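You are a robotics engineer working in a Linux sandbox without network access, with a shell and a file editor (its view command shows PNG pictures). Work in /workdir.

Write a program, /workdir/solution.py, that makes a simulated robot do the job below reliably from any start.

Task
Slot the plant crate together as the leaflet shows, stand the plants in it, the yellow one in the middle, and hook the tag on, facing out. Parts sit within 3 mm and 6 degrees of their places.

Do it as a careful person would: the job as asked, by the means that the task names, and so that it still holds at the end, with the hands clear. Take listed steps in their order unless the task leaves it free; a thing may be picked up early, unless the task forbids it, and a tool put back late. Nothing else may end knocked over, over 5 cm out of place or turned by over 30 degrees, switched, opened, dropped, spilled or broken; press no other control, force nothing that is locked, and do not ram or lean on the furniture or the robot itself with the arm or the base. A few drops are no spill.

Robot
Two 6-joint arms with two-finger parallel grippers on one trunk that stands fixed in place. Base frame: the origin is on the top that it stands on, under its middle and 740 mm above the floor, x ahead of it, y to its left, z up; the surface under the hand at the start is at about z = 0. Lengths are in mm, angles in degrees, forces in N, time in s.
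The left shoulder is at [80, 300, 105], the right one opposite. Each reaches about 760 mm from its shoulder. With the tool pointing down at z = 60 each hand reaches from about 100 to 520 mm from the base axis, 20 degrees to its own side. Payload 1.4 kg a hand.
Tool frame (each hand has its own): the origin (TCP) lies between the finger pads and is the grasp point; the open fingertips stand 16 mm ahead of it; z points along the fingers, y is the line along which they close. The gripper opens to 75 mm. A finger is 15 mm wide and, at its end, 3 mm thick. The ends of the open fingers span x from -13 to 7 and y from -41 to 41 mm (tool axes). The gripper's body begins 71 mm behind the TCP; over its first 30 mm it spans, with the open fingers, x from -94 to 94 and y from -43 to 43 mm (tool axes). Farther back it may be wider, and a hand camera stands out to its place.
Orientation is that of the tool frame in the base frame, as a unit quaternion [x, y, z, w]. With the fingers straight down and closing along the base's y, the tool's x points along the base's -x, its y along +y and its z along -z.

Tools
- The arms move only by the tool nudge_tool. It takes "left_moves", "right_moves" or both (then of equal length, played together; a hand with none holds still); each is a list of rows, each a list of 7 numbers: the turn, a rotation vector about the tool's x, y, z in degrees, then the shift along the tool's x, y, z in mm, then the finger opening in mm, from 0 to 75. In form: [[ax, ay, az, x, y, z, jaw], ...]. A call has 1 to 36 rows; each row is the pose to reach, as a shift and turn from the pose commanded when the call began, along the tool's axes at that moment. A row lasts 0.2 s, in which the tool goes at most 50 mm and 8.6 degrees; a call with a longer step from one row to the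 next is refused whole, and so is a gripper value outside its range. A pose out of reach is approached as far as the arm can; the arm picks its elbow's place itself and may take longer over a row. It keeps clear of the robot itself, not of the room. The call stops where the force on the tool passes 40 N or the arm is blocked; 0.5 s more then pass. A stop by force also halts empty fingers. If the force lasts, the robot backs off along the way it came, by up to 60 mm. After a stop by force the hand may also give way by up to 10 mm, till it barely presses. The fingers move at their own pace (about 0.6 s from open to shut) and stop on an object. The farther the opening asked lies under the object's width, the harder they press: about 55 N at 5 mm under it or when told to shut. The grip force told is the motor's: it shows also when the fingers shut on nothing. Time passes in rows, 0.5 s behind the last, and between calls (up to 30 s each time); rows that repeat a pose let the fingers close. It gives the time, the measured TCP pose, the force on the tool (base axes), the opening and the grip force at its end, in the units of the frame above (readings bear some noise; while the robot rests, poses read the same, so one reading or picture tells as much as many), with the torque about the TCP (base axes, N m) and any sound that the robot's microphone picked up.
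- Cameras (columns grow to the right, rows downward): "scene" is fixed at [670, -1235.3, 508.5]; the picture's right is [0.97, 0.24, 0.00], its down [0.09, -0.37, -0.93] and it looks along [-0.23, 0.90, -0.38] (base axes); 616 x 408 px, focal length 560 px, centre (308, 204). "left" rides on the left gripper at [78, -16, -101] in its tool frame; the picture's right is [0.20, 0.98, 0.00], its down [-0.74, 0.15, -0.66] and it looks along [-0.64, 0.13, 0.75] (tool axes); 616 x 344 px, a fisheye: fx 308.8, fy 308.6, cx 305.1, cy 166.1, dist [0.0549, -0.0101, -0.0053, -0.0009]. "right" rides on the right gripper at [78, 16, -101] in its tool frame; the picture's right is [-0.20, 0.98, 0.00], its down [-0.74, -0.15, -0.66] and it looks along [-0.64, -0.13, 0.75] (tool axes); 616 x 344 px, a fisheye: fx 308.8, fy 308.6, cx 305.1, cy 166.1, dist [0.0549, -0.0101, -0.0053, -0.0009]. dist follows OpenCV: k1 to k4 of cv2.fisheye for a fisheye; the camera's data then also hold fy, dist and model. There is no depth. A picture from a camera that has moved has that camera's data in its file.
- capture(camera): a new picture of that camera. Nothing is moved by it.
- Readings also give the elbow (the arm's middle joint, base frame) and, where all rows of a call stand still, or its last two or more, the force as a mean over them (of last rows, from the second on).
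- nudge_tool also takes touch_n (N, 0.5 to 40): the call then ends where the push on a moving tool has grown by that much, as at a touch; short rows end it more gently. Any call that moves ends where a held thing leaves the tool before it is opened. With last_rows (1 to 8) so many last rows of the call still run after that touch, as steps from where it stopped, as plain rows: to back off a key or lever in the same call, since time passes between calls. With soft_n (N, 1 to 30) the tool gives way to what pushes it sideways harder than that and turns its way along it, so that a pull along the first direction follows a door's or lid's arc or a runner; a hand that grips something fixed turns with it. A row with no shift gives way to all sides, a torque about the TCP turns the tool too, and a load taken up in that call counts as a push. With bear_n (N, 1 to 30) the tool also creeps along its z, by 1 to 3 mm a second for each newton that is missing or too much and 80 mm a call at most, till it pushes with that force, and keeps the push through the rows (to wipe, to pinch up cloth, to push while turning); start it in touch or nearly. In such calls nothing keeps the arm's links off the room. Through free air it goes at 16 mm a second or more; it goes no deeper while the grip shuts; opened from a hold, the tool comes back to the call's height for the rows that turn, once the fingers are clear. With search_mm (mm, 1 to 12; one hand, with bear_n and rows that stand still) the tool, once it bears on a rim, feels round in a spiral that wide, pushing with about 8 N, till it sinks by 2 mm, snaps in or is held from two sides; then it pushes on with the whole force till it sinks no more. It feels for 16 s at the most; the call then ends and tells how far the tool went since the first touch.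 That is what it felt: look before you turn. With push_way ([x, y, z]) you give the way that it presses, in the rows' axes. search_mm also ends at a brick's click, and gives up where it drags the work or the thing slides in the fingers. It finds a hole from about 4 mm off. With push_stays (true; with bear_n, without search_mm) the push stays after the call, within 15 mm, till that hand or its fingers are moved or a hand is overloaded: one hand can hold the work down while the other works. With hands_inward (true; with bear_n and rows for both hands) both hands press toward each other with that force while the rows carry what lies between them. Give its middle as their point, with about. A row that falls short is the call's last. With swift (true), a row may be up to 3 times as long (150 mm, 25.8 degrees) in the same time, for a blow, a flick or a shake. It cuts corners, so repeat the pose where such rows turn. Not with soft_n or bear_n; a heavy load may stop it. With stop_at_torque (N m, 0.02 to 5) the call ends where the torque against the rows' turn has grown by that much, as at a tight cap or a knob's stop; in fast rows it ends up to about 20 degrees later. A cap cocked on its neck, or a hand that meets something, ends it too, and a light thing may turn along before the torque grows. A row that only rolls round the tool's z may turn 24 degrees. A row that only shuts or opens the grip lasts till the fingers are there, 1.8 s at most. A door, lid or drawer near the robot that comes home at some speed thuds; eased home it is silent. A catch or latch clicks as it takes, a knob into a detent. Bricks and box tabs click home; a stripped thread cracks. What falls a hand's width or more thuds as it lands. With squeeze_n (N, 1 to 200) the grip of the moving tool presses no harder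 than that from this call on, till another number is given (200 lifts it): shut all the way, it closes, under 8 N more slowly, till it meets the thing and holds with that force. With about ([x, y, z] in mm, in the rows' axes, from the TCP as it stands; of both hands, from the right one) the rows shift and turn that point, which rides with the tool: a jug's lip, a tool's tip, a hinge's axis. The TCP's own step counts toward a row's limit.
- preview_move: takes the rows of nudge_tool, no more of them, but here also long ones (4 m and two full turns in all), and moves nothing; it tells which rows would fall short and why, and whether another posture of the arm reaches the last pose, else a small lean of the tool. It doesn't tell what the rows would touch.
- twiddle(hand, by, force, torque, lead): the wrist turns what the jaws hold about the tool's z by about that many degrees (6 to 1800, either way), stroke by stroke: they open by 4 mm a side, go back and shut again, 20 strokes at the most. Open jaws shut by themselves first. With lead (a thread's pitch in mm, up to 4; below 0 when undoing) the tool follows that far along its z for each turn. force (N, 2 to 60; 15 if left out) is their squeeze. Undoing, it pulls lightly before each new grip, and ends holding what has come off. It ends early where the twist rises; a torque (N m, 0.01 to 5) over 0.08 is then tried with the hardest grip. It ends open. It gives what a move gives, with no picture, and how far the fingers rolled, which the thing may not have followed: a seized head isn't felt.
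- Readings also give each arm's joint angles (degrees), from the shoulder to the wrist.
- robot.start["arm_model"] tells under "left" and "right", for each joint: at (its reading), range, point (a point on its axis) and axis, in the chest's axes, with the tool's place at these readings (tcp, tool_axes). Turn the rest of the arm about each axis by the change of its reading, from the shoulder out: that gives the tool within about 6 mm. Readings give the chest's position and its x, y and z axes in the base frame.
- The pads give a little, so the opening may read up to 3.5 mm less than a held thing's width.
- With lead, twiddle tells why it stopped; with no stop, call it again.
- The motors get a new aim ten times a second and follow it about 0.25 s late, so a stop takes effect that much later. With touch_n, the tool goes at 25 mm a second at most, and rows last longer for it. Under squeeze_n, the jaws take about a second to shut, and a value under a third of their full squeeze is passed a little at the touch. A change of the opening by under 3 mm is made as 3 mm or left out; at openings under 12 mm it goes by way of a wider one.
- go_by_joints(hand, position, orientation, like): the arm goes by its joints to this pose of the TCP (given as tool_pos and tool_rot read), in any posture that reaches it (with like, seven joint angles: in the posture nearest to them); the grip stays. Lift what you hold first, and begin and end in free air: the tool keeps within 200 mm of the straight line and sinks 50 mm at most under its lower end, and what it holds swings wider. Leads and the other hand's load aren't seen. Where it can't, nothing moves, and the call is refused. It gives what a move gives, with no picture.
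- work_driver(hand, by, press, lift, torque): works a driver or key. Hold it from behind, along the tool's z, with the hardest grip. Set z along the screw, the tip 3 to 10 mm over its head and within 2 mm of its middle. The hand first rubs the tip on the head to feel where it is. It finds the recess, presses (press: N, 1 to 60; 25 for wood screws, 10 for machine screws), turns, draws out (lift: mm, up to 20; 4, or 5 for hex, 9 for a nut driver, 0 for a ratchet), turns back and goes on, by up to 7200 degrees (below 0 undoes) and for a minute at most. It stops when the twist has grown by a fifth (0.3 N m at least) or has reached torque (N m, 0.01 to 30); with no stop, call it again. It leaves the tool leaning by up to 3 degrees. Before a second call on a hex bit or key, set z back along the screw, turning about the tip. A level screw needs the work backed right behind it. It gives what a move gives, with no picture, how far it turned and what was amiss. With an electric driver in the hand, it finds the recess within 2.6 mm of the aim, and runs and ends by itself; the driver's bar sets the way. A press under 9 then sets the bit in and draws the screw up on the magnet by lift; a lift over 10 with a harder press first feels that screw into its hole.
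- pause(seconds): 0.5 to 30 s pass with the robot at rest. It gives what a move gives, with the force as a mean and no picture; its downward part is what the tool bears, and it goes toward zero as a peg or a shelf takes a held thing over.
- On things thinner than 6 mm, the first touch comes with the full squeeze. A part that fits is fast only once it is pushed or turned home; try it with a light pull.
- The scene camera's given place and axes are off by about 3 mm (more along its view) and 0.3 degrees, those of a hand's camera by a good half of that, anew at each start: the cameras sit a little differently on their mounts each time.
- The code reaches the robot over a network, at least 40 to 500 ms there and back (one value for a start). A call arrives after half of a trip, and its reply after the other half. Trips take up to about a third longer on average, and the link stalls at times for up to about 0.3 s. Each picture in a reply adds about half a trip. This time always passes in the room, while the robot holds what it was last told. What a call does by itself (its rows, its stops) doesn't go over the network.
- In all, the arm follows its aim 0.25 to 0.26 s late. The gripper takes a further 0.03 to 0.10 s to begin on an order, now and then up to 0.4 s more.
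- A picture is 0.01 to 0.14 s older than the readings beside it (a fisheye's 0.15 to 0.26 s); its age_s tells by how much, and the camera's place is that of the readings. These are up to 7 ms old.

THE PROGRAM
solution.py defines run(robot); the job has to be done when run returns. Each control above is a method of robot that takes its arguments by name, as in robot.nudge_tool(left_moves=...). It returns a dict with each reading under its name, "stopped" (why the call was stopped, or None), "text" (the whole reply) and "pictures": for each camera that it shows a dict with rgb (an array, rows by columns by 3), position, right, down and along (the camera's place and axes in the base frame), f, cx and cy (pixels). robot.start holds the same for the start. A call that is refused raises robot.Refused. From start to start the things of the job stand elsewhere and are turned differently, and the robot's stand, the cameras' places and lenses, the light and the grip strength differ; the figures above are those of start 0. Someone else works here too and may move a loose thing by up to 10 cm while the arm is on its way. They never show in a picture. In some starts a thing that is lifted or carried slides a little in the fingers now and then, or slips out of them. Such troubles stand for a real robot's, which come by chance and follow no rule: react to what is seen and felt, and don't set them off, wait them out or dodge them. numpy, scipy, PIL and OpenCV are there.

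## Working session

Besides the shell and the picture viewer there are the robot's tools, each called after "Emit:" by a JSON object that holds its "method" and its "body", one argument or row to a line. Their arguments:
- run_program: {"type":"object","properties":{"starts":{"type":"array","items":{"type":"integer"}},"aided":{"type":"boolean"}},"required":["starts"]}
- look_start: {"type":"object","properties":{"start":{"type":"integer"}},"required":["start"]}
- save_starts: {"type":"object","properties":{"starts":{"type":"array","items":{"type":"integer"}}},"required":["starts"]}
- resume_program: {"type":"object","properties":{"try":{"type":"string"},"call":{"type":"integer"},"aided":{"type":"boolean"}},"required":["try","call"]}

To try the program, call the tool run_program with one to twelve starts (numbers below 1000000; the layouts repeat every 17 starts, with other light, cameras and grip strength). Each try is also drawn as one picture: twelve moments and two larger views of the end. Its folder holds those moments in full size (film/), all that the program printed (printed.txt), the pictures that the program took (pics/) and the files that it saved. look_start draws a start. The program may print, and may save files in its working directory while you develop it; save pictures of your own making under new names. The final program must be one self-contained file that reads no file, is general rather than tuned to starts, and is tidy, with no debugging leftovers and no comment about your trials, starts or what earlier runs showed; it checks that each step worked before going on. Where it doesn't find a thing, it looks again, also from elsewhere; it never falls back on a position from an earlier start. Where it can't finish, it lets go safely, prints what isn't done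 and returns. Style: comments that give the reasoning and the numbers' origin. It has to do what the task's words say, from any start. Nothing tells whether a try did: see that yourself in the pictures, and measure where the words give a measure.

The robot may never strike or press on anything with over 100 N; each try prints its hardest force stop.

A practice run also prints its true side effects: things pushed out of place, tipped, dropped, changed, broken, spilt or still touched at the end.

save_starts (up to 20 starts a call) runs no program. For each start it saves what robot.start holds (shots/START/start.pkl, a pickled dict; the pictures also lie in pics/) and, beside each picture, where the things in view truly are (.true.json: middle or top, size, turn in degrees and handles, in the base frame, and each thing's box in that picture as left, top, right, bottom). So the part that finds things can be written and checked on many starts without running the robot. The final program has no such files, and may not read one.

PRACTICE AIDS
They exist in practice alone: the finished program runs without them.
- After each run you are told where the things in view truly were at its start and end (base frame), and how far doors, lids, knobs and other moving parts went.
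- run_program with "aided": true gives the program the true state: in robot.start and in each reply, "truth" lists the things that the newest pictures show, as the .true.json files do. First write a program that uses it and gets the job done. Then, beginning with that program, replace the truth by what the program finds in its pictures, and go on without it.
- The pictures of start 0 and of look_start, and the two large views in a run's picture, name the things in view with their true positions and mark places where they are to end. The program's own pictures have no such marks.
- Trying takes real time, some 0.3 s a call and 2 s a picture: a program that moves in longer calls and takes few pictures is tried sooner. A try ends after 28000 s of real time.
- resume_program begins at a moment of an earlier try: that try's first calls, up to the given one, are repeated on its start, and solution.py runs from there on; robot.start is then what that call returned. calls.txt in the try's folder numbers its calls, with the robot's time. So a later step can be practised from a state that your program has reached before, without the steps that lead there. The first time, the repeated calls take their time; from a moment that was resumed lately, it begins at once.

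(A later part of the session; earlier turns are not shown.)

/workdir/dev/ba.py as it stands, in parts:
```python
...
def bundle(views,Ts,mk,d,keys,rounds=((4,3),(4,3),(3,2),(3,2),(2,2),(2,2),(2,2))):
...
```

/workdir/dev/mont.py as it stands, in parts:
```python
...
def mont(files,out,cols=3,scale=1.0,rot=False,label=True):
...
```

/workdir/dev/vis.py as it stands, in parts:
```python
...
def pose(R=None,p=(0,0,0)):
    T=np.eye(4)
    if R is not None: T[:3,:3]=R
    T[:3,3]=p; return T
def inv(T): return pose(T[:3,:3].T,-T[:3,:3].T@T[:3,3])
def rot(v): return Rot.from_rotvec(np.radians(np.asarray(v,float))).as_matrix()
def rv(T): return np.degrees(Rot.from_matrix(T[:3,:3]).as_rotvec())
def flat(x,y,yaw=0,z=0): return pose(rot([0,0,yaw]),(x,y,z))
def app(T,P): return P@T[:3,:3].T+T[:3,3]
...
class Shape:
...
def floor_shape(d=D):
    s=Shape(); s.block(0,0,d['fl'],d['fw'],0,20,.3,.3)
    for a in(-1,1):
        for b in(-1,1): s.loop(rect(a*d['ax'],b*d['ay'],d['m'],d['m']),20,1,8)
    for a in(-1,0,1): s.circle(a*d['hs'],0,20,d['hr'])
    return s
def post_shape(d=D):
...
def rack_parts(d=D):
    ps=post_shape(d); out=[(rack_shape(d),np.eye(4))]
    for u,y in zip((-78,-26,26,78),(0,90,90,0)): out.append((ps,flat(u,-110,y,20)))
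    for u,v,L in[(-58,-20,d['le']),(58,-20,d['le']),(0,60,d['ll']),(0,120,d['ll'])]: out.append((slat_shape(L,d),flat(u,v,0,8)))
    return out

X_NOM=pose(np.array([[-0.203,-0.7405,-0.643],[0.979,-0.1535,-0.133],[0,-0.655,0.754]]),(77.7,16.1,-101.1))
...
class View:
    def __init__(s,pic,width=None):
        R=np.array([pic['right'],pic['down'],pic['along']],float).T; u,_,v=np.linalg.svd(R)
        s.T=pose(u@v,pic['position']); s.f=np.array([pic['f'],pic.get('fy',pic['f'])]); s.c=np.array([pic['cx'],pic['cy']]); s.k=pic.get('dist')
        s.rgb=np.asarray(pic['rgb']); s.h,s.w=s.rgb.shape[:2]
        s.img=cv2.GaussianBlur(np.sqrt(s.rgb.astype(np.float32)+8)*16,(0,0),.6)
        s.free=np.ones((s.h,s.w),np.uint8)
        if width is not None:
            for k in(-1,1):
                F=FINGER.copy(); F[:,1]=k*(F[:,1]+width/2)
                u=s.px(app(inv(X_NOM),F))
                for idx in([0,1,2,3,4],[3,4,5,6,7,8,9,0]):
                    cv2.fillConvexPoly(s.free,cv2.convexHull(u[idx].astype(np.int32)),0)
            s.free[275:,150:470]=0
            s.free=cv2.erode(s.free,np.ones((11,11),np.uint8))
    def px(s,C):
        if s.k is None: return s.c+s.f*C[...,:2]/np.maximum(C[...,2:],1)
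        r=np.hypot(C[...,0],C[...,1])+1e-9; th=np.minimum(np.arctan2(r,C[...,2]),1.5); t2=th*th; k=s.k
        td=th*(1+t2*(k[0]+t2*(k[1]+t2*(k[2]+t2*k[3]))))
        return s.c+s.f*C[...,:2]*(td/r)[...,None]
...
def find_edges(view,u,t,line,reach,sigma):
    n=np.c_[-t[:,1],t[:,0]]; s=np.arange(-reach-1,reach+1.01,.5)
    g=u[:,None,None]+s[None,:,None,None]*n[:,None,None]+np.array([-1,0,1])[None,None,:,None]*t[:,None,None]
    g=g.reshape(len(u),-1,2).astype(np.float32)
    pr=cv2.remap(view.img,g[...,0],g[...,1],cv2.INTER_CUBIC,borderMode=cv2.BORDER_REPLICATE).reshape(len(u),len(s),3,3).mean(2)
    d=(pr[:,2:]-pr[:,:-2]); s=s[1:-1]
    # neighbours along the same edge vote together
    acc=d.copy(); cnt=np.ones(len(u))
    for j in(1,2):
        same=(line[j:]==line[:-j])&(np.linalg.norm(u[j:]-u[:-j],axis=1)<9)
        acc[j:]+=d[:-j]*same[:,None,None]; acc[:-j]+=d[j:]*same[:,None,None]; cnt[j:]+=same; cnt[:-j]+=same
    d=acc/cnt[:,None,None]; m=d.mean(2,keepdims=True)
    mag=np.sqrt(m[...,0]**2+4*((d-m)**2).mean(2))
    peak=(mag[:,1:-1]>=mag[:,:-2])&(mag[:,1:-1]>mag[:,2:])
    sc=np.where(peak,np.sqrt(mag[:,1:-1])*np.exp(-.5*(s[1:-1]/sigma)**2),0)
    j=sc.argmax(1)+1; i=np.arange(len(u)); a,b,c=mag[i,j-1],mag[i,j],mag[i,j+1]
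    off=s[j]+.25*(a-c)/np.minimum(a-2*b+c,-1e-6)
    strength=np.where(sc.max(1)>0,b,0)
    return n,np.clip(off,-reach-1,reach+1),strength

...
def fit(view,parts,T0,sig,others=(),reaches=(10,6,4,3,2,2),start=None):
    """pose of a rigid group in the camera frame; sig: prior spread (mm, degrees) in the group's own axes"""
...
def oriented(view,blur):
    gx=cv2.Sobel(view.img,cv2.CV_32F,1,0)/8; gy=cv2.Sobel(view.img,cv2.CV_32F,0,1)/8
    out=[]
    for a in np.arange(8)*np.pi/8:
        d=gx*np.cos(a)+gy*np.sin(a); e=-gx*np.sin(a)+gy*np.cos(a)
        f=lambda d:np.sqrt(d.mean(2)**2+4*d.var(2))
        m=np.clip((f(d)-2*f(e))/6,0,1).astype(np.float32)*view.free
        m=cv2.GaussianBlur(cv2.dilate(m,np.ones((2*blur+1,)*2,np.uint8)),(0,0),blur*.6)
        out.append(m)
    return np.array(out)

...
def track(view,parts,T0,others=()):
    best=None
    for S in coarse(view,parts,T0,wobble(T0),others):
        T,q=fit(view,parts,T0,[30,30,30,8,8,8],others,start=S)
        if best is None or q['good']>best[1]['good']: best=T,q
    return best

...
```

View /workdir/v/a.png

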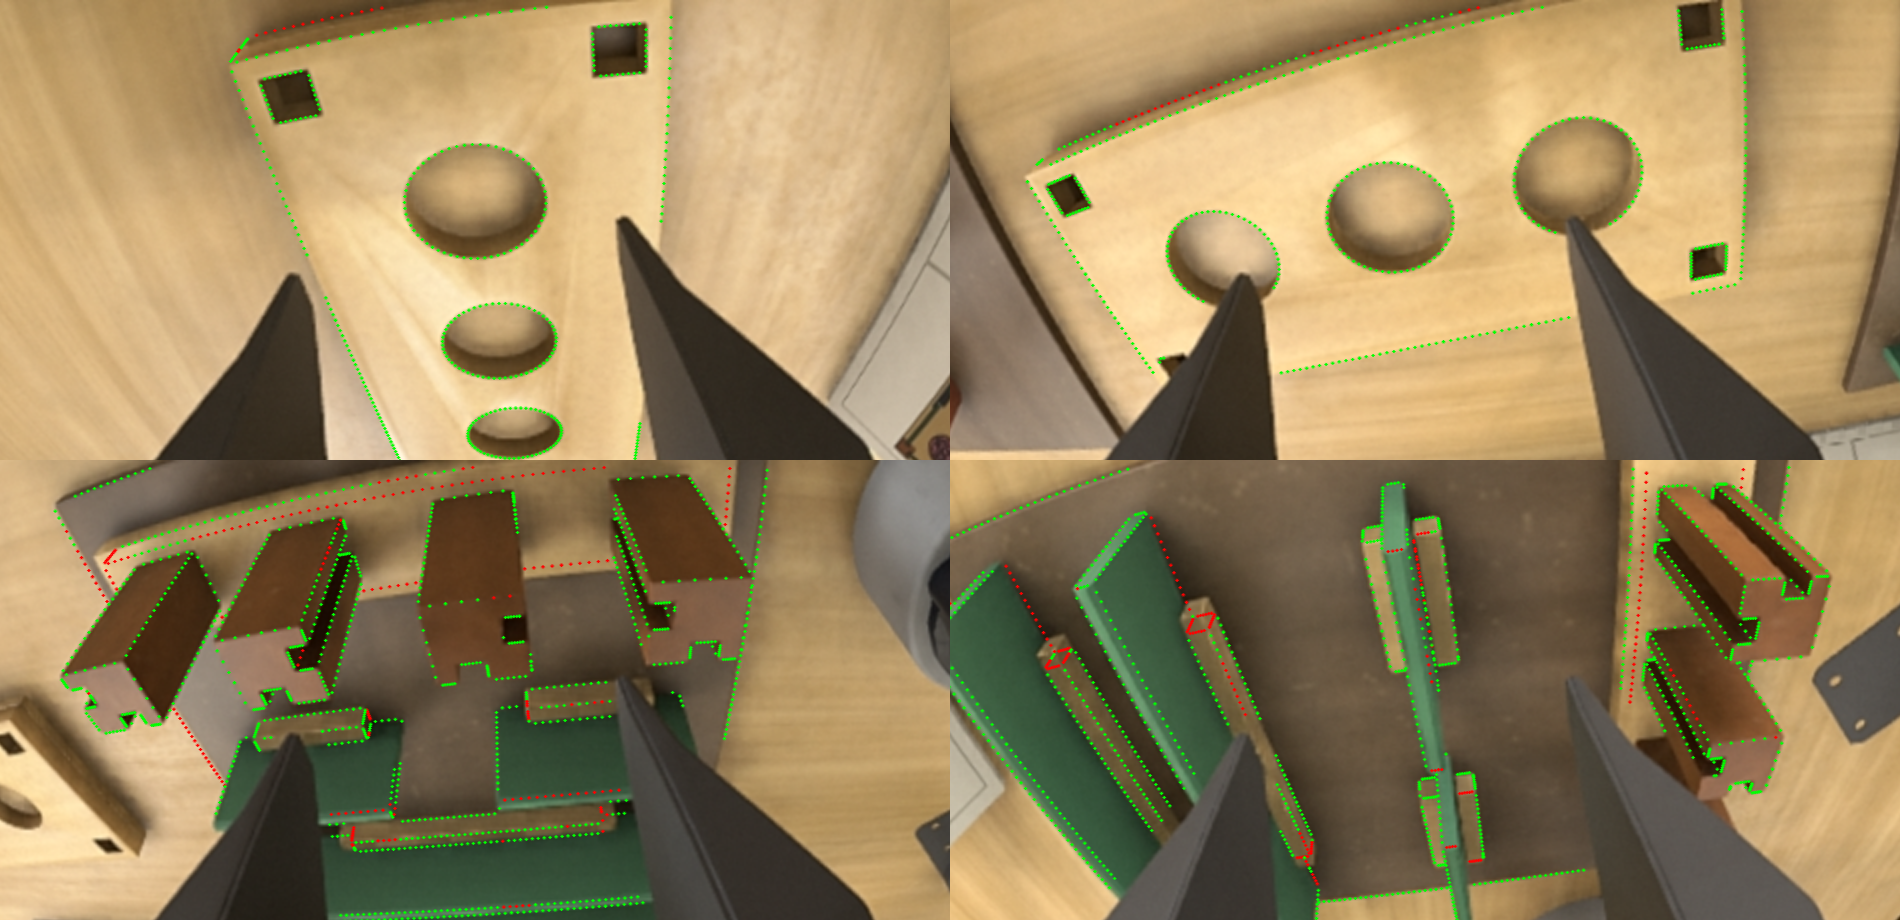

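```bash
cd /workdir; cat > dev/t2.py <<'E'
import sys; sys.path.insert(0,'/workdir/dev')
from ba import *; from kin import Arm
L=pickle.load(open('runs/004_start0/log.pkl','rb'))
ps=[l for l in L if l['kind']=='pic' and l['cam']=='right']
W={'floor':flat(467,-282,-39),'rack':flat(222,-65,-41)}
A=Arm(pickle.load(open('shots/0/start.pkl','rb')),'right')
for gam in(1,2.2):
  d=dict(D); d.update(ax=112,ay=45,m=14.4,hs=66,go=-2.5,gd=6,rl=210,rw=38,he=49,hw=23.5,hl=136)
  prev=None
  for g,sel,mk,keys in[('floor',ps[:8],lambda d:[(floor_shape(d),np.eye(4))],['ax','ay','m','hs','hr','fw']),('rack',ps[8:19],rack_parts,['go','gw','gd','pw','rw','rl','hl','he','hw','hz','st','sh','ll','le'])]:
    vs=[View(l['pic'],l['w']) for l in sel]; Ts=[track(v,mk(d),inv(v.T)@W[g])[0] for v in vs]
    for v in vs: v.img=cv2.GaussianBlur((v.rgb.astype(np.float32)/255)**gam*(255 if gam==1 else 600),(0,0),.6)
    res=bundle(vs,Ts,mk,d,keys,rounds=((5,3),(5,3),(4,3),(4,3),(3,2),(3,2),(2,2),(2,2),(2,2)))
    if gam==1:
      for l,v,T in zip(sel,vs,Ts):
        tool=W[g]@inv(T)@inv(X_NOM); rd=v.T@inv(X_NOM); E=tool@inv(rd)
        q0,_=A.ik(rd[:3,3],rd[:3,:3],l['q'],False); q1,_=A.ik(tool[:3,3],tool[:3,:3],l['q'],False)
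        print(l['q'],'dq',q1-q0,'dp',tool[:3,3]-rd[:3,3],'rot',rv(E),'last',np.sign(q0-prev) if prev is not None else ''); prev=q0
E
python3 dev/t2.py
```

```text
{'ax': (112.14, 0.07), 'ay': (45.12, 0.07), 'm': (14.54, 0.08), 'hs': (66.06, 0.06), 'hr': (22.02, 0.03), 'fw': (117.89, 0.13)} [1.   1.   0.97 0.96 0.95 0.99 1.   0.98]
[10.4 15.7 84.7 76.2 94.1 49.1] dq [ 1.52 -0.11 -0.51  0.8   2.51 -0.92] dp [-2.51  0.38  2.13] rot [-2.56 -0.23  2.28] last 
[ 8.3 19.9 89.8 66.6 93.8 47.1] dq [ 1.9  -0.24 -0.33  0.88  2.66 -0.74] dp [-3.53  2.75  2.19] rot [-2.73 -0.07  2.47] last [-1.  1.  1. -1. -1. -1.]
[ 14.1  13.9 106.2  54.1  97.8  52.7] dq [ 1.79 -0.11 -0.53  0.99  2.55 -0.76] dp [-2.37  1.61  2.5 ] rot [-2.65 -0.22  2.29] last [ 1. -1.  1. -1.  1.  1.]
[  7.4   2.4 123.3  28.6 114.   40.6] dq [ 2.07 -0.07 -0.04  0.93  2.76 -0.49] dp [-3.54  3.59  1.43] rot [-2.81  0.63  1.3 ] last [-1. -1.  1. -1.  1. -1.]
[ -7.1   7.3 119.3  21.4  74.9 -22.5] dq [ 1.24 -0.91  1.03  0.17  2.47 -1.19] dp [-5.    0.76 -1.24] rot [-2.69  0.3   0.91] last [-1.  1. -1. -1. -1. -1.]
[  5.6  31.8  69.3  78.7  89.6 -39.1] dq [ 0.87 -0.77  0.62  0.21  2.19 -1.37] dp [-2.04 -1.66  3.71] rot [-2.2  -0.16  2.23] last [ 1.  1. -1.  1.  1. -1.]
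[ 1.5 30.2 71.6 73.6 90.   1.4] dq [ 1.54 -0.53  0.43  0.5   2.42 -1.19] dp [-3.86  2.14  2.01] rot [-2.52  0.31  2.55] last [-1. -1.  1. -1.  1.  1.]
[ 10.3   3.8 101.9  74.1  90.1  20.2] dq [ 1.39 -0.7   0.08  0.32  2.31 -1.23] dp [-2.12 -2.02  2.28] rot [-2.22 -0.72  2.6 ] last [ 1. -1.  1.  1.  1.  1.]
{'go': (-2.47, 0.02), 'gw': (7.52, 0.04), 'gd': (5.88, 0.04), 'pw': (23.69, 0.02), 'rw': (39.93, 0.07), 'rl': (209.9, 0.23), 'hl': (140.68, 0.18), 'he': (49.69, 0.14), 'hw': (23.33, 0.07), 'hz': (19.0, 0.07), 'st': (6.27, 0.04), 'sh': (48.36, 0.06), 'll': (209.78, 0.13), 'le': (75.6, 0.1)} [0.88 0.95 0.93 0.87 0.9  0.9  0.94 0.91 0.94 0.93 0.94]
[ 36.8  -9.  112.8  75.8  90.  -11.7] dq [ 1.81 -0.34 -0.2   0.67  3.06 -0.18] dp [ 0.55 -3.42  2.91] rot [-2.51 -1.77  1.97] last [ 1. -1.  1.  1. -1. -1.]
[ 49.9 -19.3 123.1  66.6  89.9   0.8] dq [ 2.08  0.22 -0.29  0.82  3.46 -0.21] dp [ 1.46 -3.94  0.92] rot [-2.76 -2.2   1.72] last [ 1. -1.  1. -1. -1.  1.]
[ 65.3 -17.6 122.1  66.2  92.5  16. ] dq [ 2.06  0.69 -0.38  0.83  3.54 -0.25] dp [ 2.6  -3.2  -0.28] rot [-2.48 -2.77  1.76] last [ 1.  1. -1. -1.  1.  1.]
[ 62.2 -21.2 124.2  68.7  84.  -37.1] dq [ 2.15  0.12 -0.06  0.42  3.73 -0.33] dp [ 3.57 -2.88  0.9 ] rot [-2.11 -3.13  1.95] last [-1. -1.  1.  1. -1. -1.]
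[ 58.6 -19.  122.7  76.4  89.9 -80.3] dq [ 1.36  0.34 -0.51  0.63  3.31 -0.82] dp [ 5.29 -1.58  4.07] rot [-2.1  -2.6   2.19] last [-1.  1. -1.  1.  1. -1.]
[ 45.4  -1.1 110.5  71.4  80.3 -93.8] dq [ 0.98  0.24 -0.5   0.58  3.28 -1.35] dp [ 4.56 -2.72  2.25] rot [-2.37 -2.24  2.36] last [-1.  1. -1. -1. -1. -1.]
[ 54.   17.7  88.6  72.5  80.2 -85. ] dq [ 0.67 -0.04 -0.32  0.57  3.34 -1.45] dp [ 4.96 -3.18  2.77] rot [-1.97 -2.73  2.05] last [ 1.  1. -1.  1. -1.  1.]
[ 48.8   4.9 105.1  50.2  89.6  -0.4] dq [ 1.68 -0.17  0.13  0.7   3.42 -1.18] dp [-1.44 -3.38  0.06] rot [-2.86 -2.31  1.64] last [-1. -1.  1. -1.  1.  1.]
[ 26.3 -11.5 115.8  75.3  90.4  45.5] dq [ 2.82 -0.19 -0.48  0.71  3.25  0.49] dp [-1.85 -0.74  1.33] rot [-2.88 -1.49  2.31] last [-1. -1.  1.  1.  1.  1.]
[ 34.  -21.6 123.4  74.  104.3  74.3] dq [ 3.48  0.7  -0.91  1.3   3.61  1.38] dp [-0.57  0.17  2.32] rot [-3.26 -1.48  1.92] last [ 1. -1.  1. -1.  1.  1.]
[ 34.3 -21.4 134.4  62.5 104.3  74.8] dq [ 2.9   0.35 -0.63  1.05  3.37  0.85] dp [-0.11 -1.09  1.99] rot [-3.   -1.5   1.84] last [ 1.  1.  1. -1.  1.  1.]
{'ax': (112.21, 0.07), 'ay': (45.08, 0.07), 'm': (15.05, 0.07), 'hs': (66.09, 0.06), 'hr': (22.19, 0.03), 'fw': (117.85, 0.13)} [1.   0.99 0.97 1.   0.99 0.99 1.   0.98]
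{'go': (-2.47, 0.03), 'gw': (7.72, 0.04), 'gd': (6.03, 0.04), 'pw': (23.81, 0.03), 'rw': (39.56, 0.07), 'rl': (209.72, 0.23), 'hl': (140.31, 0.18), 'he': (49.63, 0.14), 'hw': (23.09, 0.07), 'hz': (18.38, 0.06), 'st': (6.34, 0.04), 'sh': (48.33, 0.05), 'll': (210.09, 0.13), 'le': (75.91, 0.1)} [0.88 0.94 0.96 0.87 0.91 0.89 0.92 0.88 0.95 0.95 0.93]
```

```bash
cd /workdir; python3 - <<'E'
import sys; sys.path.insert(0,'dev')
from vis import *; import pickle; from mont import mont
outs=[]
def line(b,v,P,x0,y0,K,col=(255,0,0)):
    u=(v.px(app(inv(v.T),np.array(P,float)))-[x0,y0]+.5)*K
    cv2.polylines(b,[u.astype(np.int32)],False,col,1,cv2.LINE_AA)
def circ(x,y,z,r): a=np.linspace(0,6.29,30); return np.c_[x+r*np.cos(a),y+r*np.sin(a),0*a+z]
for i in [0,6,13]:
    s=pickle.load(open(f'shots/{i}/start.pkl','rb')); v=View(s['pictures']['scene'])
    u=v.px(app(inv(v.T),np.array([0,0,0.]))).astype(int); x0=max(0,u[0]-90); y0=max(0,u[1]-200); K=3
    b=cv2.resize(v.rgb[y0:y0+230,x0:x0+180,::-1],None,fx=K,fy=K,interpolation=cv2.INTER_CUBIC)
    line(b,v,circ(0,0,0,38),x0,y0,K); line(b,v,circ(0,0,40,38),x0,y0,K)
    for z in range(100,500,100): line(b,v,[(0,0,z),(-50,0,z),(-100,0,z)],x0,y0,K,(0,255,255)); line(b,v,[(-50,0,z),(-50,0,z+10)],x0,y0,K,(0,255,255))
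    line(b,v,[(0,0,0),(0,0,500)],x0,y0,K,(0,255,0))
    outs.append(b)
for i in [0,6,7]:
    s=pickle.load(open(f'shots/{i}/start.pkl','rb')); v=View(s['pictures']['scene'])
    import json; T=json.load(open(f'shots/{i}/pics/000_scene.true.json'))['things']
    tag=[t for t in T if t['name']=='chalk tag'][0]
    u=v.px(app(inv(v.T),np.array(tag['centre']))).astype(int); x0=u[0]-35; y0=u[1]-35; K=7.7
    b=cv2.resize(v.rgb[y0:y0+70,x0:x0+70,::-1],None,fx=K,fy=K,interpolation=cv2.INTER_CUBIC); outs.append(b)
mont(outs,'v/a.png',3)
for i in range(17):
    T=json.load(open(f'shots/{i}/pics/000_scene.true.json'))['things']
    b=[t for t in T if t['name']=='crate plant board']
    if b:
        B=inv(flat(*b[0]['centre'][:2],b[0]['yaw']))
        print(i,[np.round(app(B,np.array(t['centre']))[:2]).tolist() for t in T if 'dianthus' in t['name'] or 'tag' in t['name']])
E
```

```text
1 [[-60.0, -10.0], [61.0, 11.0], [-10.0, 90.0], [1.0, -99.0]]
2 [[-60.0, -10.0], [60.0, 9.0], [-10.0, 89.0], [0.0, -100.0]]
3 [[-60.0, -10.0], [60.0, 11.0], [-11.0, 90.0], [1.0, -100.0]]
4 [[-60.0, -9.0], [60.0, 10.0], [-10.0, 90.0], [-1.0, -99.0]]
5 [[-60.0, -10.0], [60.0, 10.0], [-9.0, 91.0], [-0.0, -100.0]]
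7 [[-60.0, -10.0], [60.0, 11.0], [-10.0, 91.0], [1.0, -100.0]]
8 [[-60.0, -10.0], [60.0, 11.0], [-11.0, 90.0], [1.0, -100.0]]
9 [[-60.0, -9.0], [60.0, 9.0], [-10.0, 90.0], [-1.0, -100.0]]
10 [[-60.0, -10.0], [60.0, 10.0], [-10.0, 90.0], [-0.0, -100.0]]
12 [[-60.0, -10.0], [60.0, 10.0], [-10.0, 90.0], [-1.0, -100.0]]
13 [[-60.0, -9.0], [60.0, 10.0], [-10.0, 90.0], [0.0, -99.0]]
14 [[-60.0, -10.0], [60.0, 10.0], [-10.0, 90.0], [0.0, -100.0]]
16 [[-61.0, -10.0], [60.0, 10.0], [-10.0, 90.0], [-1.0, -100.0]]
```

View /workdir/v/a.png

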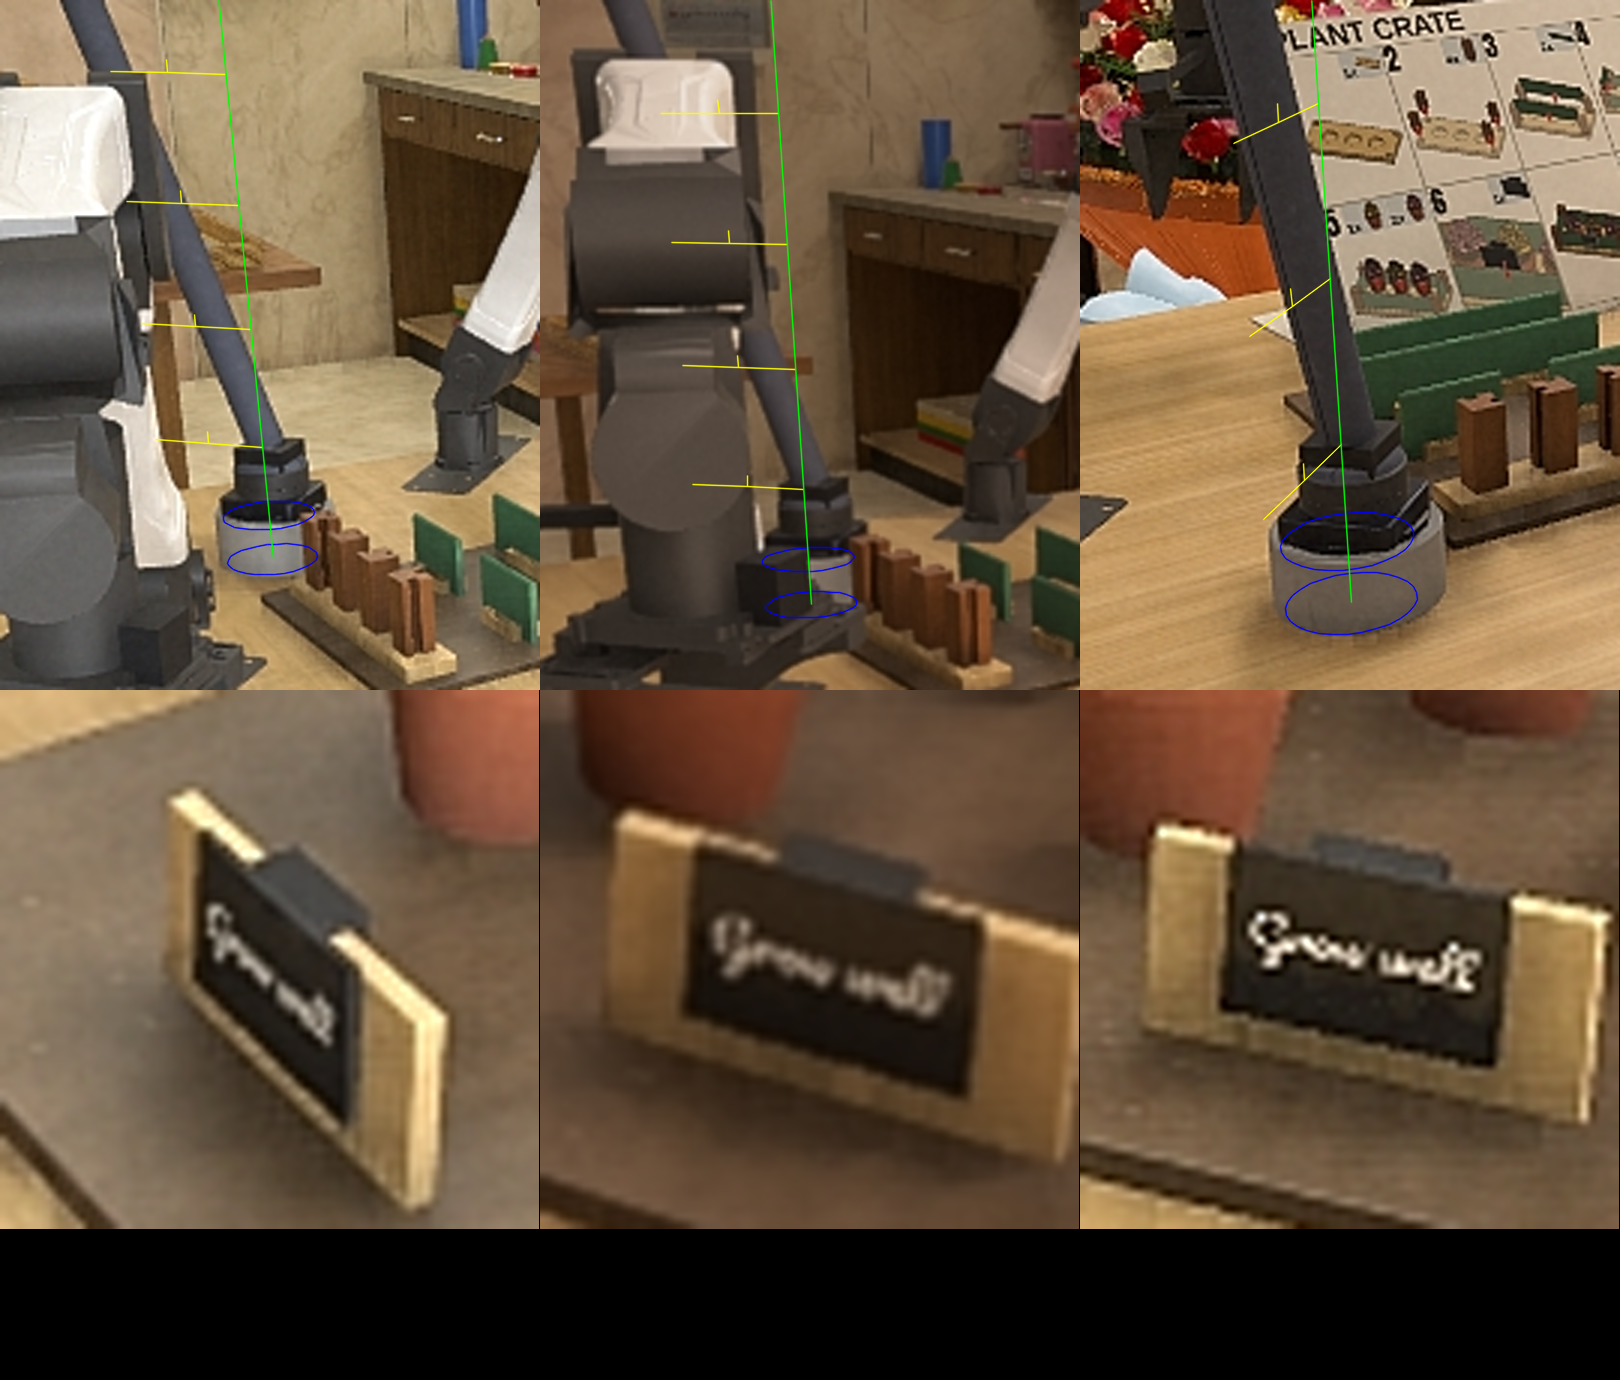

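```bash
cd /workdir; python3 - <<'E'
import re
s=open('dev/vis.py').read()
s=re.sub(r"D=dict\(.*\)\n","D=dict(ax=112.,ay=45.,m=14.5,hs=66.,hr=22.,go=-2.5,gw=7.5,gd=6.,tw=13.,to=0.,pw=23.8,fl=252.,fw=118.,rw=40.,rl=210.,hl=140.,he=50.,hw=23.3,hz=19.5,st=6.,sh=49.3,ll=210.,le=76.)\n",s,1)
s=s.replace("cv2.GaussianBlur(np.sqrt(s.rgb.astype(np.float32)+8)*16,(0,0),.6)","cv2.GaussianBlur(s.rgb.astype(np.float32),(0,0),.6)")
s=s.replace("    mag=np.sqrt(m[...,0]**2+4*((d-m)**2).mean(2))\n","    mag=np.sqrt(m[...,0]**2+4*((d-m)**2).mean(2))*8/np.sqrt(pr.mean((1,2))+8)[:,None]\n")
s=s.replace("    gx=cv2.Sobel(view.img,cv2.CV_32F,1,0)/8; gy=cv2.Sobel(view.img,cv2.CV_32F,0,1)/8","    im=np.sqrt(view.img+8)*16; gx=cv2.Sobel(im,cv2.CV_32F,1,0)/8; gy=cv2.Sobel(im,cv2.CV_32F,0,1)/8")
open('dev/vis.py','w').write(s)
E
cat > dev/mot.py <<'E'
from vis import *
import pickle
np.set_printoptions(precision=1,suppress=True,linewidth=200)
LOG=[]
def save(): pickle.dump(LOG,open('log.pkl','wb'))
def aim(p,az,tilt): return pose(rot([0,0,az])@rot([0,-tilt,0])@np.diag([-1.,1,-1]),p)
def shifted(T,d):
    T=T.copy(); T[:3,3]+=d; return T
def up(T,h): return shifted(T,(0,0,h))
class Arm:
    def __init__(s,start):
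        m=start['arm_model']['right']; k=[0,1,3,4,5,6]; ch=np.array(start['chest position'])
        s.at=np.array(m['at'])[k]; s.rng=np.array(m['range'])[k]; s.pt=np.array(m['point'])[k]+ch
        s.ax=np.array(m['axis'])[k]; s.ax/=np.linalg.norm(s.ax,axis=1)[:,None]
        s.K=np.array([np.cross(np.eye(3),a) for a in s.ax]); s.K2=s.K@s.K
        s.T0=pose(Rot.from_matrix(np.array(m['tool_axes']).T).as_matrix(),np.array(m['tcp'])+ch)
    def chain(s,q):
        a=np.radians(q-s.at)[:,None,None]; M=np.tile(np.eye(4),(6,1,1)); R=np.eye(3)+np.sin(a)*s.K+(1-np.cos(a))*s.K2
        M[:,:3,:3]=R; M[:,:3,3]=s.pt-np.einsum('nij,nj->ni',R,s.pt)
        for i in range(1,6): M[i]=M[i-1]@M[i]
        return M[5]@s.T0, np.einsum('nij,nj->ni',M[:,:3,:3],s.pt)+M[:,:3,3], np.einsum('nij,nj->ni',M[:,:3,:3],s.ax)
    def fk(s,q): return s.chain(q)[0]
    def ik(s,T,q=None,margin=None):
        if q is None:
            w=T[:3,3]-165*T[:3,2]-45*T[:3,0]-s.pt[0]; az=np.degrees(np.arctan2(w[1],w[0])); hd=np.degrees(np.arctan2(-T[0,1],T[1,1]))
            q=np.array([az,10,95,55,90,(az-hd+180)%360-180])
        for _ in range(25):
            F,pt,ax=s.chain(q); e=np.r_[T[:3,3]-F[:3,3],200*cv2.Rodrigues(T[:3,:3]@F[:3,:3].T)[0][:,0]]
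            if e@e<1e-3: break
            J=np.vstack([np.cross(ax,F[:3,3]-pt).T,200*ax.T]); d=np.degrees(np.linalg.solve(J.T@J+10*np.eye(6),J.T@e))
            q=q+d*min(1,25/np.abs(d).max())
        else: return None
        return q if margin is None or s.room(q)>=margin else None
    def room(s,q): return np.minimum(q-s.rng[:,0],s.rng[:,1]-q).min()

class Hand:
    def __init__(s,robot):
        s.r=robot; s.arm=Arm(robot.start); s.off=np.zeros(6); s.take(robot.start); s.cmd=s.read.copy(); s.jaw=75; s.X=X_NOM; s.obs=[]
    def take(s,r):
        s.read=pose(Rot.from_quat(r['right_tool_rot']).as_matrix(),r['right_tool_pos'])
        q=np.array(r['right_joint angles'])[[0,1,3,4,5,6]]; s.q=s.arm.ik(s.read,q)
        if s.q is None: s.q=q
        s.F=np.array(r['right_contact_force']); s.w=r['right_width']; s.gf=r['right_gripper_force']; s.last=r
    @property
    def T(s): return s.arm.fk(s.q+s.off)
    def to_read(s,T):
        q=s.arm.ik(T,s.q+s.off); return s.arm.fk(q-s.off)
    def notes(s): return ' | '.join(x for x in s.last['text'].split('\n') if not x.startswith(('left_','right_','chest','time','right joints')))
    def show(s,tag=''):
        print(tag,'t',s.last['time'],'p',s.T[:3,3],'lag',s.read[:3,3]-s.cmd[:3,3],'F',s.F,'w',s.w,s.gf,s.notes())
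    def rows(s,Ts,jaw=None,**kw):
        if jaw is not None: s.jaw=jaw
        Ci=inv(s.cmd); rows=[np.r_[rv(Ci@T),(Ci@T)[:3,3],s.jaw].tolist() for T in Ts]
        r=s.r.nudge_tool(right_moves=rows,**kw); s.cmd=Ts[-1].copy(); s.take(r)
        LOG.append(dict(kind='move',cmd=s.cmd.copy(),read=s.read.copy(),q=s.q,F=s.F,w=s.w,text=r['text']))
        if r['stopped'] or 'out of reach' in r['text'] or 'bear_n' in kw: s.cmd=s.read.copy()
        return r
    def line(s,B,step=30,hold=0,**kw):
        D=inv(s.cmd)@B; w=rv(D); d=D[:3,3]; n=int(max(1,np.ceil(np.linalg.norm(d)/step),np.ceil(np.linalg.norm(w)/7)))
        return s.rows([s.cmd@pose(rot(w*i/n),d*i/n) for i in list(range(1,n+1))+[n]*hold],**kw)
    def move(s,T,**kw): return s.line(s.to_read(T),**kw)
    def travel(s,T,**kw):
        q0=s.arm.ik(s.cmd,s.q); q1=s.arm.ik(T)-s.off; n=1
        while True:
            Ts=[s.arm.fk(q0+(q1-q0)*i/n) for i in range(n+1)]; Ds=[inv(a)@b for a,b in zip(Ts,Ts[1:])]
            if max(max(np.linalg.norm(D[:3,3])/40,np.linalg.norm(rv(D))/8) for D in Ds)<=1: break
            n+=1
        for i in range(1,n+1,36): s.rows(Ts[i:i+36],**kw)
    def by(s,d,w=(0,0,0),**kw):
        return s.line(pose(rot(w)@s.cmd[:3,:3],s.cmd[:3,3]+d),**kw)
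    def settle(s,T,tol=.5,n=4,axes=(1,1,1)):
        for i in range(n):
            d=(T[:3,3]-s.T[:3,3])*axes; w=rv(T@inv(s.T))
            if np.linalg.norm(d)<tol and np.linalg.norm(w)<.6: break
            s.by(d,w*(np.linalg.norm(w)>.3))
        return i
    def look(s,tag=''):
        p=s.r.capture(camera='right')['pictures']['right']; v=View(p,s.w)
        q=s.arm.ik(v.T@inv(X_NOM),s.q)
        if q is not None: s.q=q
        LOG.append(dict(kind='pic',pic=p,w=s.w,q=s.q,tag=tag,off=s.off.copy(),T=s.T))
        return v
    def learn(s,Tco):
        """Tco: pose of a level thing standing on the table, in the camera frame"""
        s.obs.append((s.q.copy(),Tco)); obs=s.obs[-10:]
        def res(off):
            r=[off/2]
            for q,T in obs:
                W=s.arm.fk(q+off)@s.X@T; k=1/(1+(np.linalg.norm(q-s.q)/30)**2)**.5*(2 if q is obs[-1][0] else 1)
                c=app(W,app(inv(T),app(inv(s.X),np.zeros(3)))*[1,1,0])
                r.append(k*np.r_[np.degrees(W[:2,2])/.4,c[2]/1.])
            return np.concatenate(r)
        for _ in range(2):
            r=res(s.off); J=np.stack([(res(s.off+e*.01)-r)*100 for e in np.eye(6)],1); s.off=s.off-np.linalg.lstsq(J,r,rcond=None)[0]
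def level(T):
    return flat(T[0,3],T[1,3],np.degrees(np.arctan2(T[1,0],T[0,0])))
def truth(r,name): return [t for t in r['truth'] if name in t['name']]
def tpose(t): return flat(*t['centre'][:2],t['yaw'])
E
cat > solution.py <<'E'
import sys; sys.path.insert(0,'/workdir/dev')
from mot import *
def run(robot):
    try: main(robot)
    finally: save()
def main(robot):
    H=Hand(robot); W={'floor':tpose(truth(robot.start,'floor')[0]),'rack':tpose(truth(robot.start,'timber')[0])}
    parts={'floor':[(floor_shape(),np.eye(4))],'rack':rack_parts()}; post=post_shape()
    def see(g,others=(),tag=''):
        v=H.look(tag); T,q=track(v,parts[g],inv(H.T@H.X)@W[g],others); H.learn(T); W[g]=H.T@H.X@T
        print('see',g,'n %d good %.2f'%(q['n'],q['good']),W[g][:3,3],rv(W[g]),'off',H.off); return v
    H.travel(aim([330,-330,150],0,20))
    # pots and tag
    for p,az,t in [([520,-470,130],-30,35),([520,-500,90],-46,30),([545,-545,75],-46,35),([570,-590,90],-10,40),([560,-560,100],-80,45),([520,-470,130],-30,35)]:
        T=aim(p,az,t)
        if H.arm.ik(T,margin=2) is None: print('no reach',p); continue
        H.travel(T); H.show('pots'); H.look('pots')
    H.travel(aim([380,-230,120],-39,10)); see('floor')
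    H.travel(aim([200,-180,125],49,10)); see('rack')
    # post 3 (B) heading u -> corner (+x,-y) heading x
    for idx,hd,corner,cy,tilt,offs in [(3,0,(112,-45),90,30,[(0,0),(2,0),(0,2),(-2,-2)]),(4,0,(-112,-45),0,25,[(0,0),(-2,0),(2,2)])]:
        A=parts['rack'][idx][1]; G=aim(A[:3,3]+[0,0,42],hd,tilt)
        H.travel(W['rack']@up(G,55),jaw=44); see('rack',tag='pre')
        H.move(W['rack']@G,step=15); v=see('rack',tag='at'); H.settle(W['rack']@G,tol=1)
        H.line(H.cmd,jaw=0,hold=1); H.show('grip'); v=see('rack',tag='grip')
        inh=inv(H.T)@W['rack']@A
        H.by([0,0,50],step=10); H.show('lift')
        parts['rack'][idx]=(Shape(),A)
        def held(v):
            nonlocal inh
            T,q=fit(v,[(post,np.eye(4))],inv(H.X)@inh,[2,2,2,1.5,1.5,1.5],reaches=(6,4,3,2,2)); D=inv(inh)@H.X@T; inh=H.X@T
            print(' held n %d good %.2f'%(q['n'],q['good']),'change',D[:3,3],rv(D),'in hand',inh[:3,3],'sd',np.sqrt(np.diag(q['cov'])).round(2).tolist())
        held(H.look('held'))
        B=flat(*corner,cy,20)
        def rel():
            v=see('floor',[(post,inv(H.X)@inh)],'over'); held(v); R=inv(W['floor']@flat(*corner,0,20))@H.T@inh@flat(0,0,-cy)
            print('   tenon',app(R,np.array([0,0,-11.])),'rot',rv(R))
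        H.travel(W['floor']@up(B,55)@inv(inh)); rel()
        for o in offs:
            H.move(W['floor']@shifted(B,(*o,20))@inv(inh),step=15); rel()
            n=H.settle(W['floor']@shifted(B,(*o,14))@inv(inh)); H.show('settled %d'%n); rel()
            dn=H.cmd[:3,:3].T@[0,0,-1]
            H.line(H.cmd,hold=2,bear_n=8,search_mm=4,push_way=dn.tolist()); H.show('search %s'%(o,)); rel()
            if o is not offs[-1]:
                H.by([0,0,22],step=6); H.show('out')
        H.line(H.cmd,jaw=40,hold=1); H.show('open'); H.by([0,0,55],step=15); parts['floor'].append((post,B)); see('floor',tag='done')
E
```

```text
<stdin>:3: DeprecationWarning: 'count' is passed as positional argument
```

Emit:
{"method": "run_program", "body": {
  "starts": [0],
  "aided": true
}}

```text
start 0: the program ran to its end; ended at 241 s after 115 calls; force stops 0; side effects: none; picture: runs/005_start0/film.png
truly, at the start (base frame, mm): crate floor middle [467.0, -282.0, 10.0], turned -39.0 degrees; grooved corner post middle [91.0, -97.0, 44.0], turned -41.0 degrees; grooved corner post middle [130.0, -131.0, 44.0], turned 49.0 degrees; grooved corner post middle [169.0, -165.0, 44.0], turned 49.0 degrees; grooved corner post middle [209.0, -199.0, 44.0], turned -41.0 degrees; long slat middle [301.0, 26.0, 33.0], turned -41.0 degrees; long slat middle [261.0, -19.0, 33.0], turned -41.0 degrees; end slat middle [165.0, -42.0, 33.0], turned -41.0 degrees; end slat middle [253.0, -118.0, 33.0], turned -41.0 degrees; pink dwarf dianthus middle [603.0, -474.0, 54.0], turned 44.0 degrees; yellow dwarf dianthus middle [700.0, -548.0, 54.0], turned 114.0 degrees; pink dwarf dianthus middle [710.0, -442.0, 54.0], turned -176.0 degrees; chalk tag middle [579.0,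 -580.0, 34.0], turned -46.0 degrees; plant crate leaflet middle [563.0, 4.0, 133.0], turned -45.0 degrees; crate timber board middle [222.0, -65.0, 10.0], turned -41.0 degrees
truly, at the end (base frame, mm): crate floor middle [458.0, -279.0, 10.0], turned -39.0 degrees; grooved corner post middle [84.0, -109.0, 44.0], turned -43.0 degrees; grooved corner post middle [122.0, -145.0, 44.0], turned 47.0 degrees; grooved corner post middle [552.0, -411.0, 24.0], turned 56.0 degrees; grooved corner post middle [252.0, -267.0, 12.0], turned 146.0 degrees; long slat middle [294.0, 5.0, 33.0], turned -43.0 degrees; long slat middle [254.0, -39.0, 33.0], turned -43.0 degrees; end slat middle [157.0, -59.0, 33.0], turned -43.0 degrees; pink dwarf dianthus middle [603.0, -474.0, 54.0], turned 44.0 degrees; yellow dwarf dianthus middle [700.0, -548.0, 54.0], turned 114.0 degrees; pink dwarf dianthus middle [710.0, -442.0, 54.0], turned -176.0 degrees; chalk tag middle [579.0, -580.0, 34.0], turned -46.0 degrees; crate timber board middle [215.0, -82.0, 10.0], turned -43.0 degrees; plant crate leaflet middle [563.0, 4.0, 133.0], turned -45.0 degrees; crate plant board middle [652.0, -511.0, 24.0], turned -46.0 degrees
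4 -15.6] F [-0.6 -0.8 -2.3] w 0.0 37.7 
see floor n 233 good 0.95 [ 458.4 -297.5    0.4] [  0.1  -0.1 -38.5] off [-0.   0.2 -0.5  0.7  2.7 -0.8]
 held n 57 good 0.44 change [-0.3  1.2 -1.7] [ 0.6 -0.4 -0.3] in hand [12.7 19.9 16.8] sd [0.53, 0.38, 0.49, 0.57, 1.06, 1.29]
   tenon [-4.1 -2.  -9.2] rot [-0.4  0.6 -0.5]
settled 3 t 187.9 p [ 334.6 -280.    56.6] lag [ -1.9  -2.4 -13.8] F [0.7 0.2 0. ] w 0.0 37.7 
see floor n 237 good 0.97 [ 458.3 -296.7    0.3] [  0.1  -0.1 -38.5] off [ 0.   0.2 -0.5  0.7  2.7 -0.6]
 held n 56 good 0.46 change [-0.8 -1.3 -1. ] [-0.4  0.1  0.2] in hand [14.  18.7 17.4] sd [1.19, 0.19, 1.1, 0.54, 1.4, 1.21]
   tenon [-1.7 -0.8  2.9] rot [-0.3  0.   0.1]
search (-2, 0) t 208.4 p [ 334.6 -281.1   17.5] lag [0. 0. 0.] F [-5.2  1.9 10.2] w 0.0 38.3 the right tool went since the first touch: [-0.1, -0.2, 0.0]
see floor n 212 good 0.94 [ 456.8 -297.6   -0.2] [  0.1  -0.1 -38.6] off [-0.  -0.4 -0.1  0.8  2.6 -0.9]
 held n 53 good 0.30 change [ 0.  -0.4  0.8] [-0.5 -0.2  0. ] in hand [13.7 18.2 16.7] sd [1.36, 0.48, 1.22, 0.78, 1.33, 1.45]
   tenon [ -1.4  -1.8 -34.2] rot [ 0.3 -1.2  0.6]
out t 210.7 p [ 328.5 -282.3   24.2] lag [ -4.   -0.9 -15.8] F [-1.5 -1.7  0.6] w 0.0 38.3 
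see floor n 236 good 0.96 [ 456.4 -297.1    0.3] [  0.1  -0.1 -38.5] off [ 0.  -0.3 -0.1  0.7  2.6 -0.9]
 held n 56 good 0.43 change [-1.  -0.2 -0.8] [ 0.2  0.2 -0.1] in hand [15.  18.1 17. ] sd [1.07, 0.25, 0.97, 0.6, 0.97, 1.22]
   tenon [-0.3 -0.9 -6.9] rot [-0.8  1.1  0.1]
settled 3 t 216.5 p [ 339.4 -280.2   57.1] lag [ -1.9  -1.5 -14. ] F [2.  0.7 0.3] w 0.0 38.3 
see floor n 246 good 0.96 [ 452.2 -295.9    0.3] [  0.1  -0.1 -38.2] off [ 0.  -1.3  0.9  0.8  2.6 -1. ]
 held n 60 good 0.13 change [-0.6  0.2 -0.3] [-0.2  0.1  0. ] in hand [15.6 18.4 17.1] sd [0.83, 0.39, 0.79, 0.67, 1.35, 1.37]
   tenon [2.7 2.2 3.4] rot [-0.   0.1 -0.3]
search (2, 2) t 237.0 p [ 332.6 -283.1   17.9] lag [0. 0. 0.] F [-2.6 -0.9 10.4] w 0.0 37.8 the right tool went since the first touch: [0.1, -0.3, 0.0]
see floor n 222 good 0.95 [ 455.5 -295.7   -0.2] [  0.1  -0.  -38.5] off [-0.  -0.7  0.2  0.8  2.5 -1.3]
 held n 58 good 0.22 change [ 0.7 -0.5 -0.5] [ 0.5 -0.   0.1] in hand [15.2 17.8 17.8] sd [0.98, 0.42, 0.84, 0.98, 1.48, 1.37]
   tenon [  3.3  -2.1 -35.7] rot [ 0.7 -0.4 -0.1]
open t 239.3 p [ 325.9 -295.9   19.7] lag [ -9.5 -13.2   1.2] F [-6.5 -2.8 12.1] w 39.2 0.0 
see floor n 268 good 0.59 [ 455.8 -290.3    0.4] [  0.5   0.3 -39.5] off [-0.  -1.   0.7  0.4  2.6 -2. ]
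```

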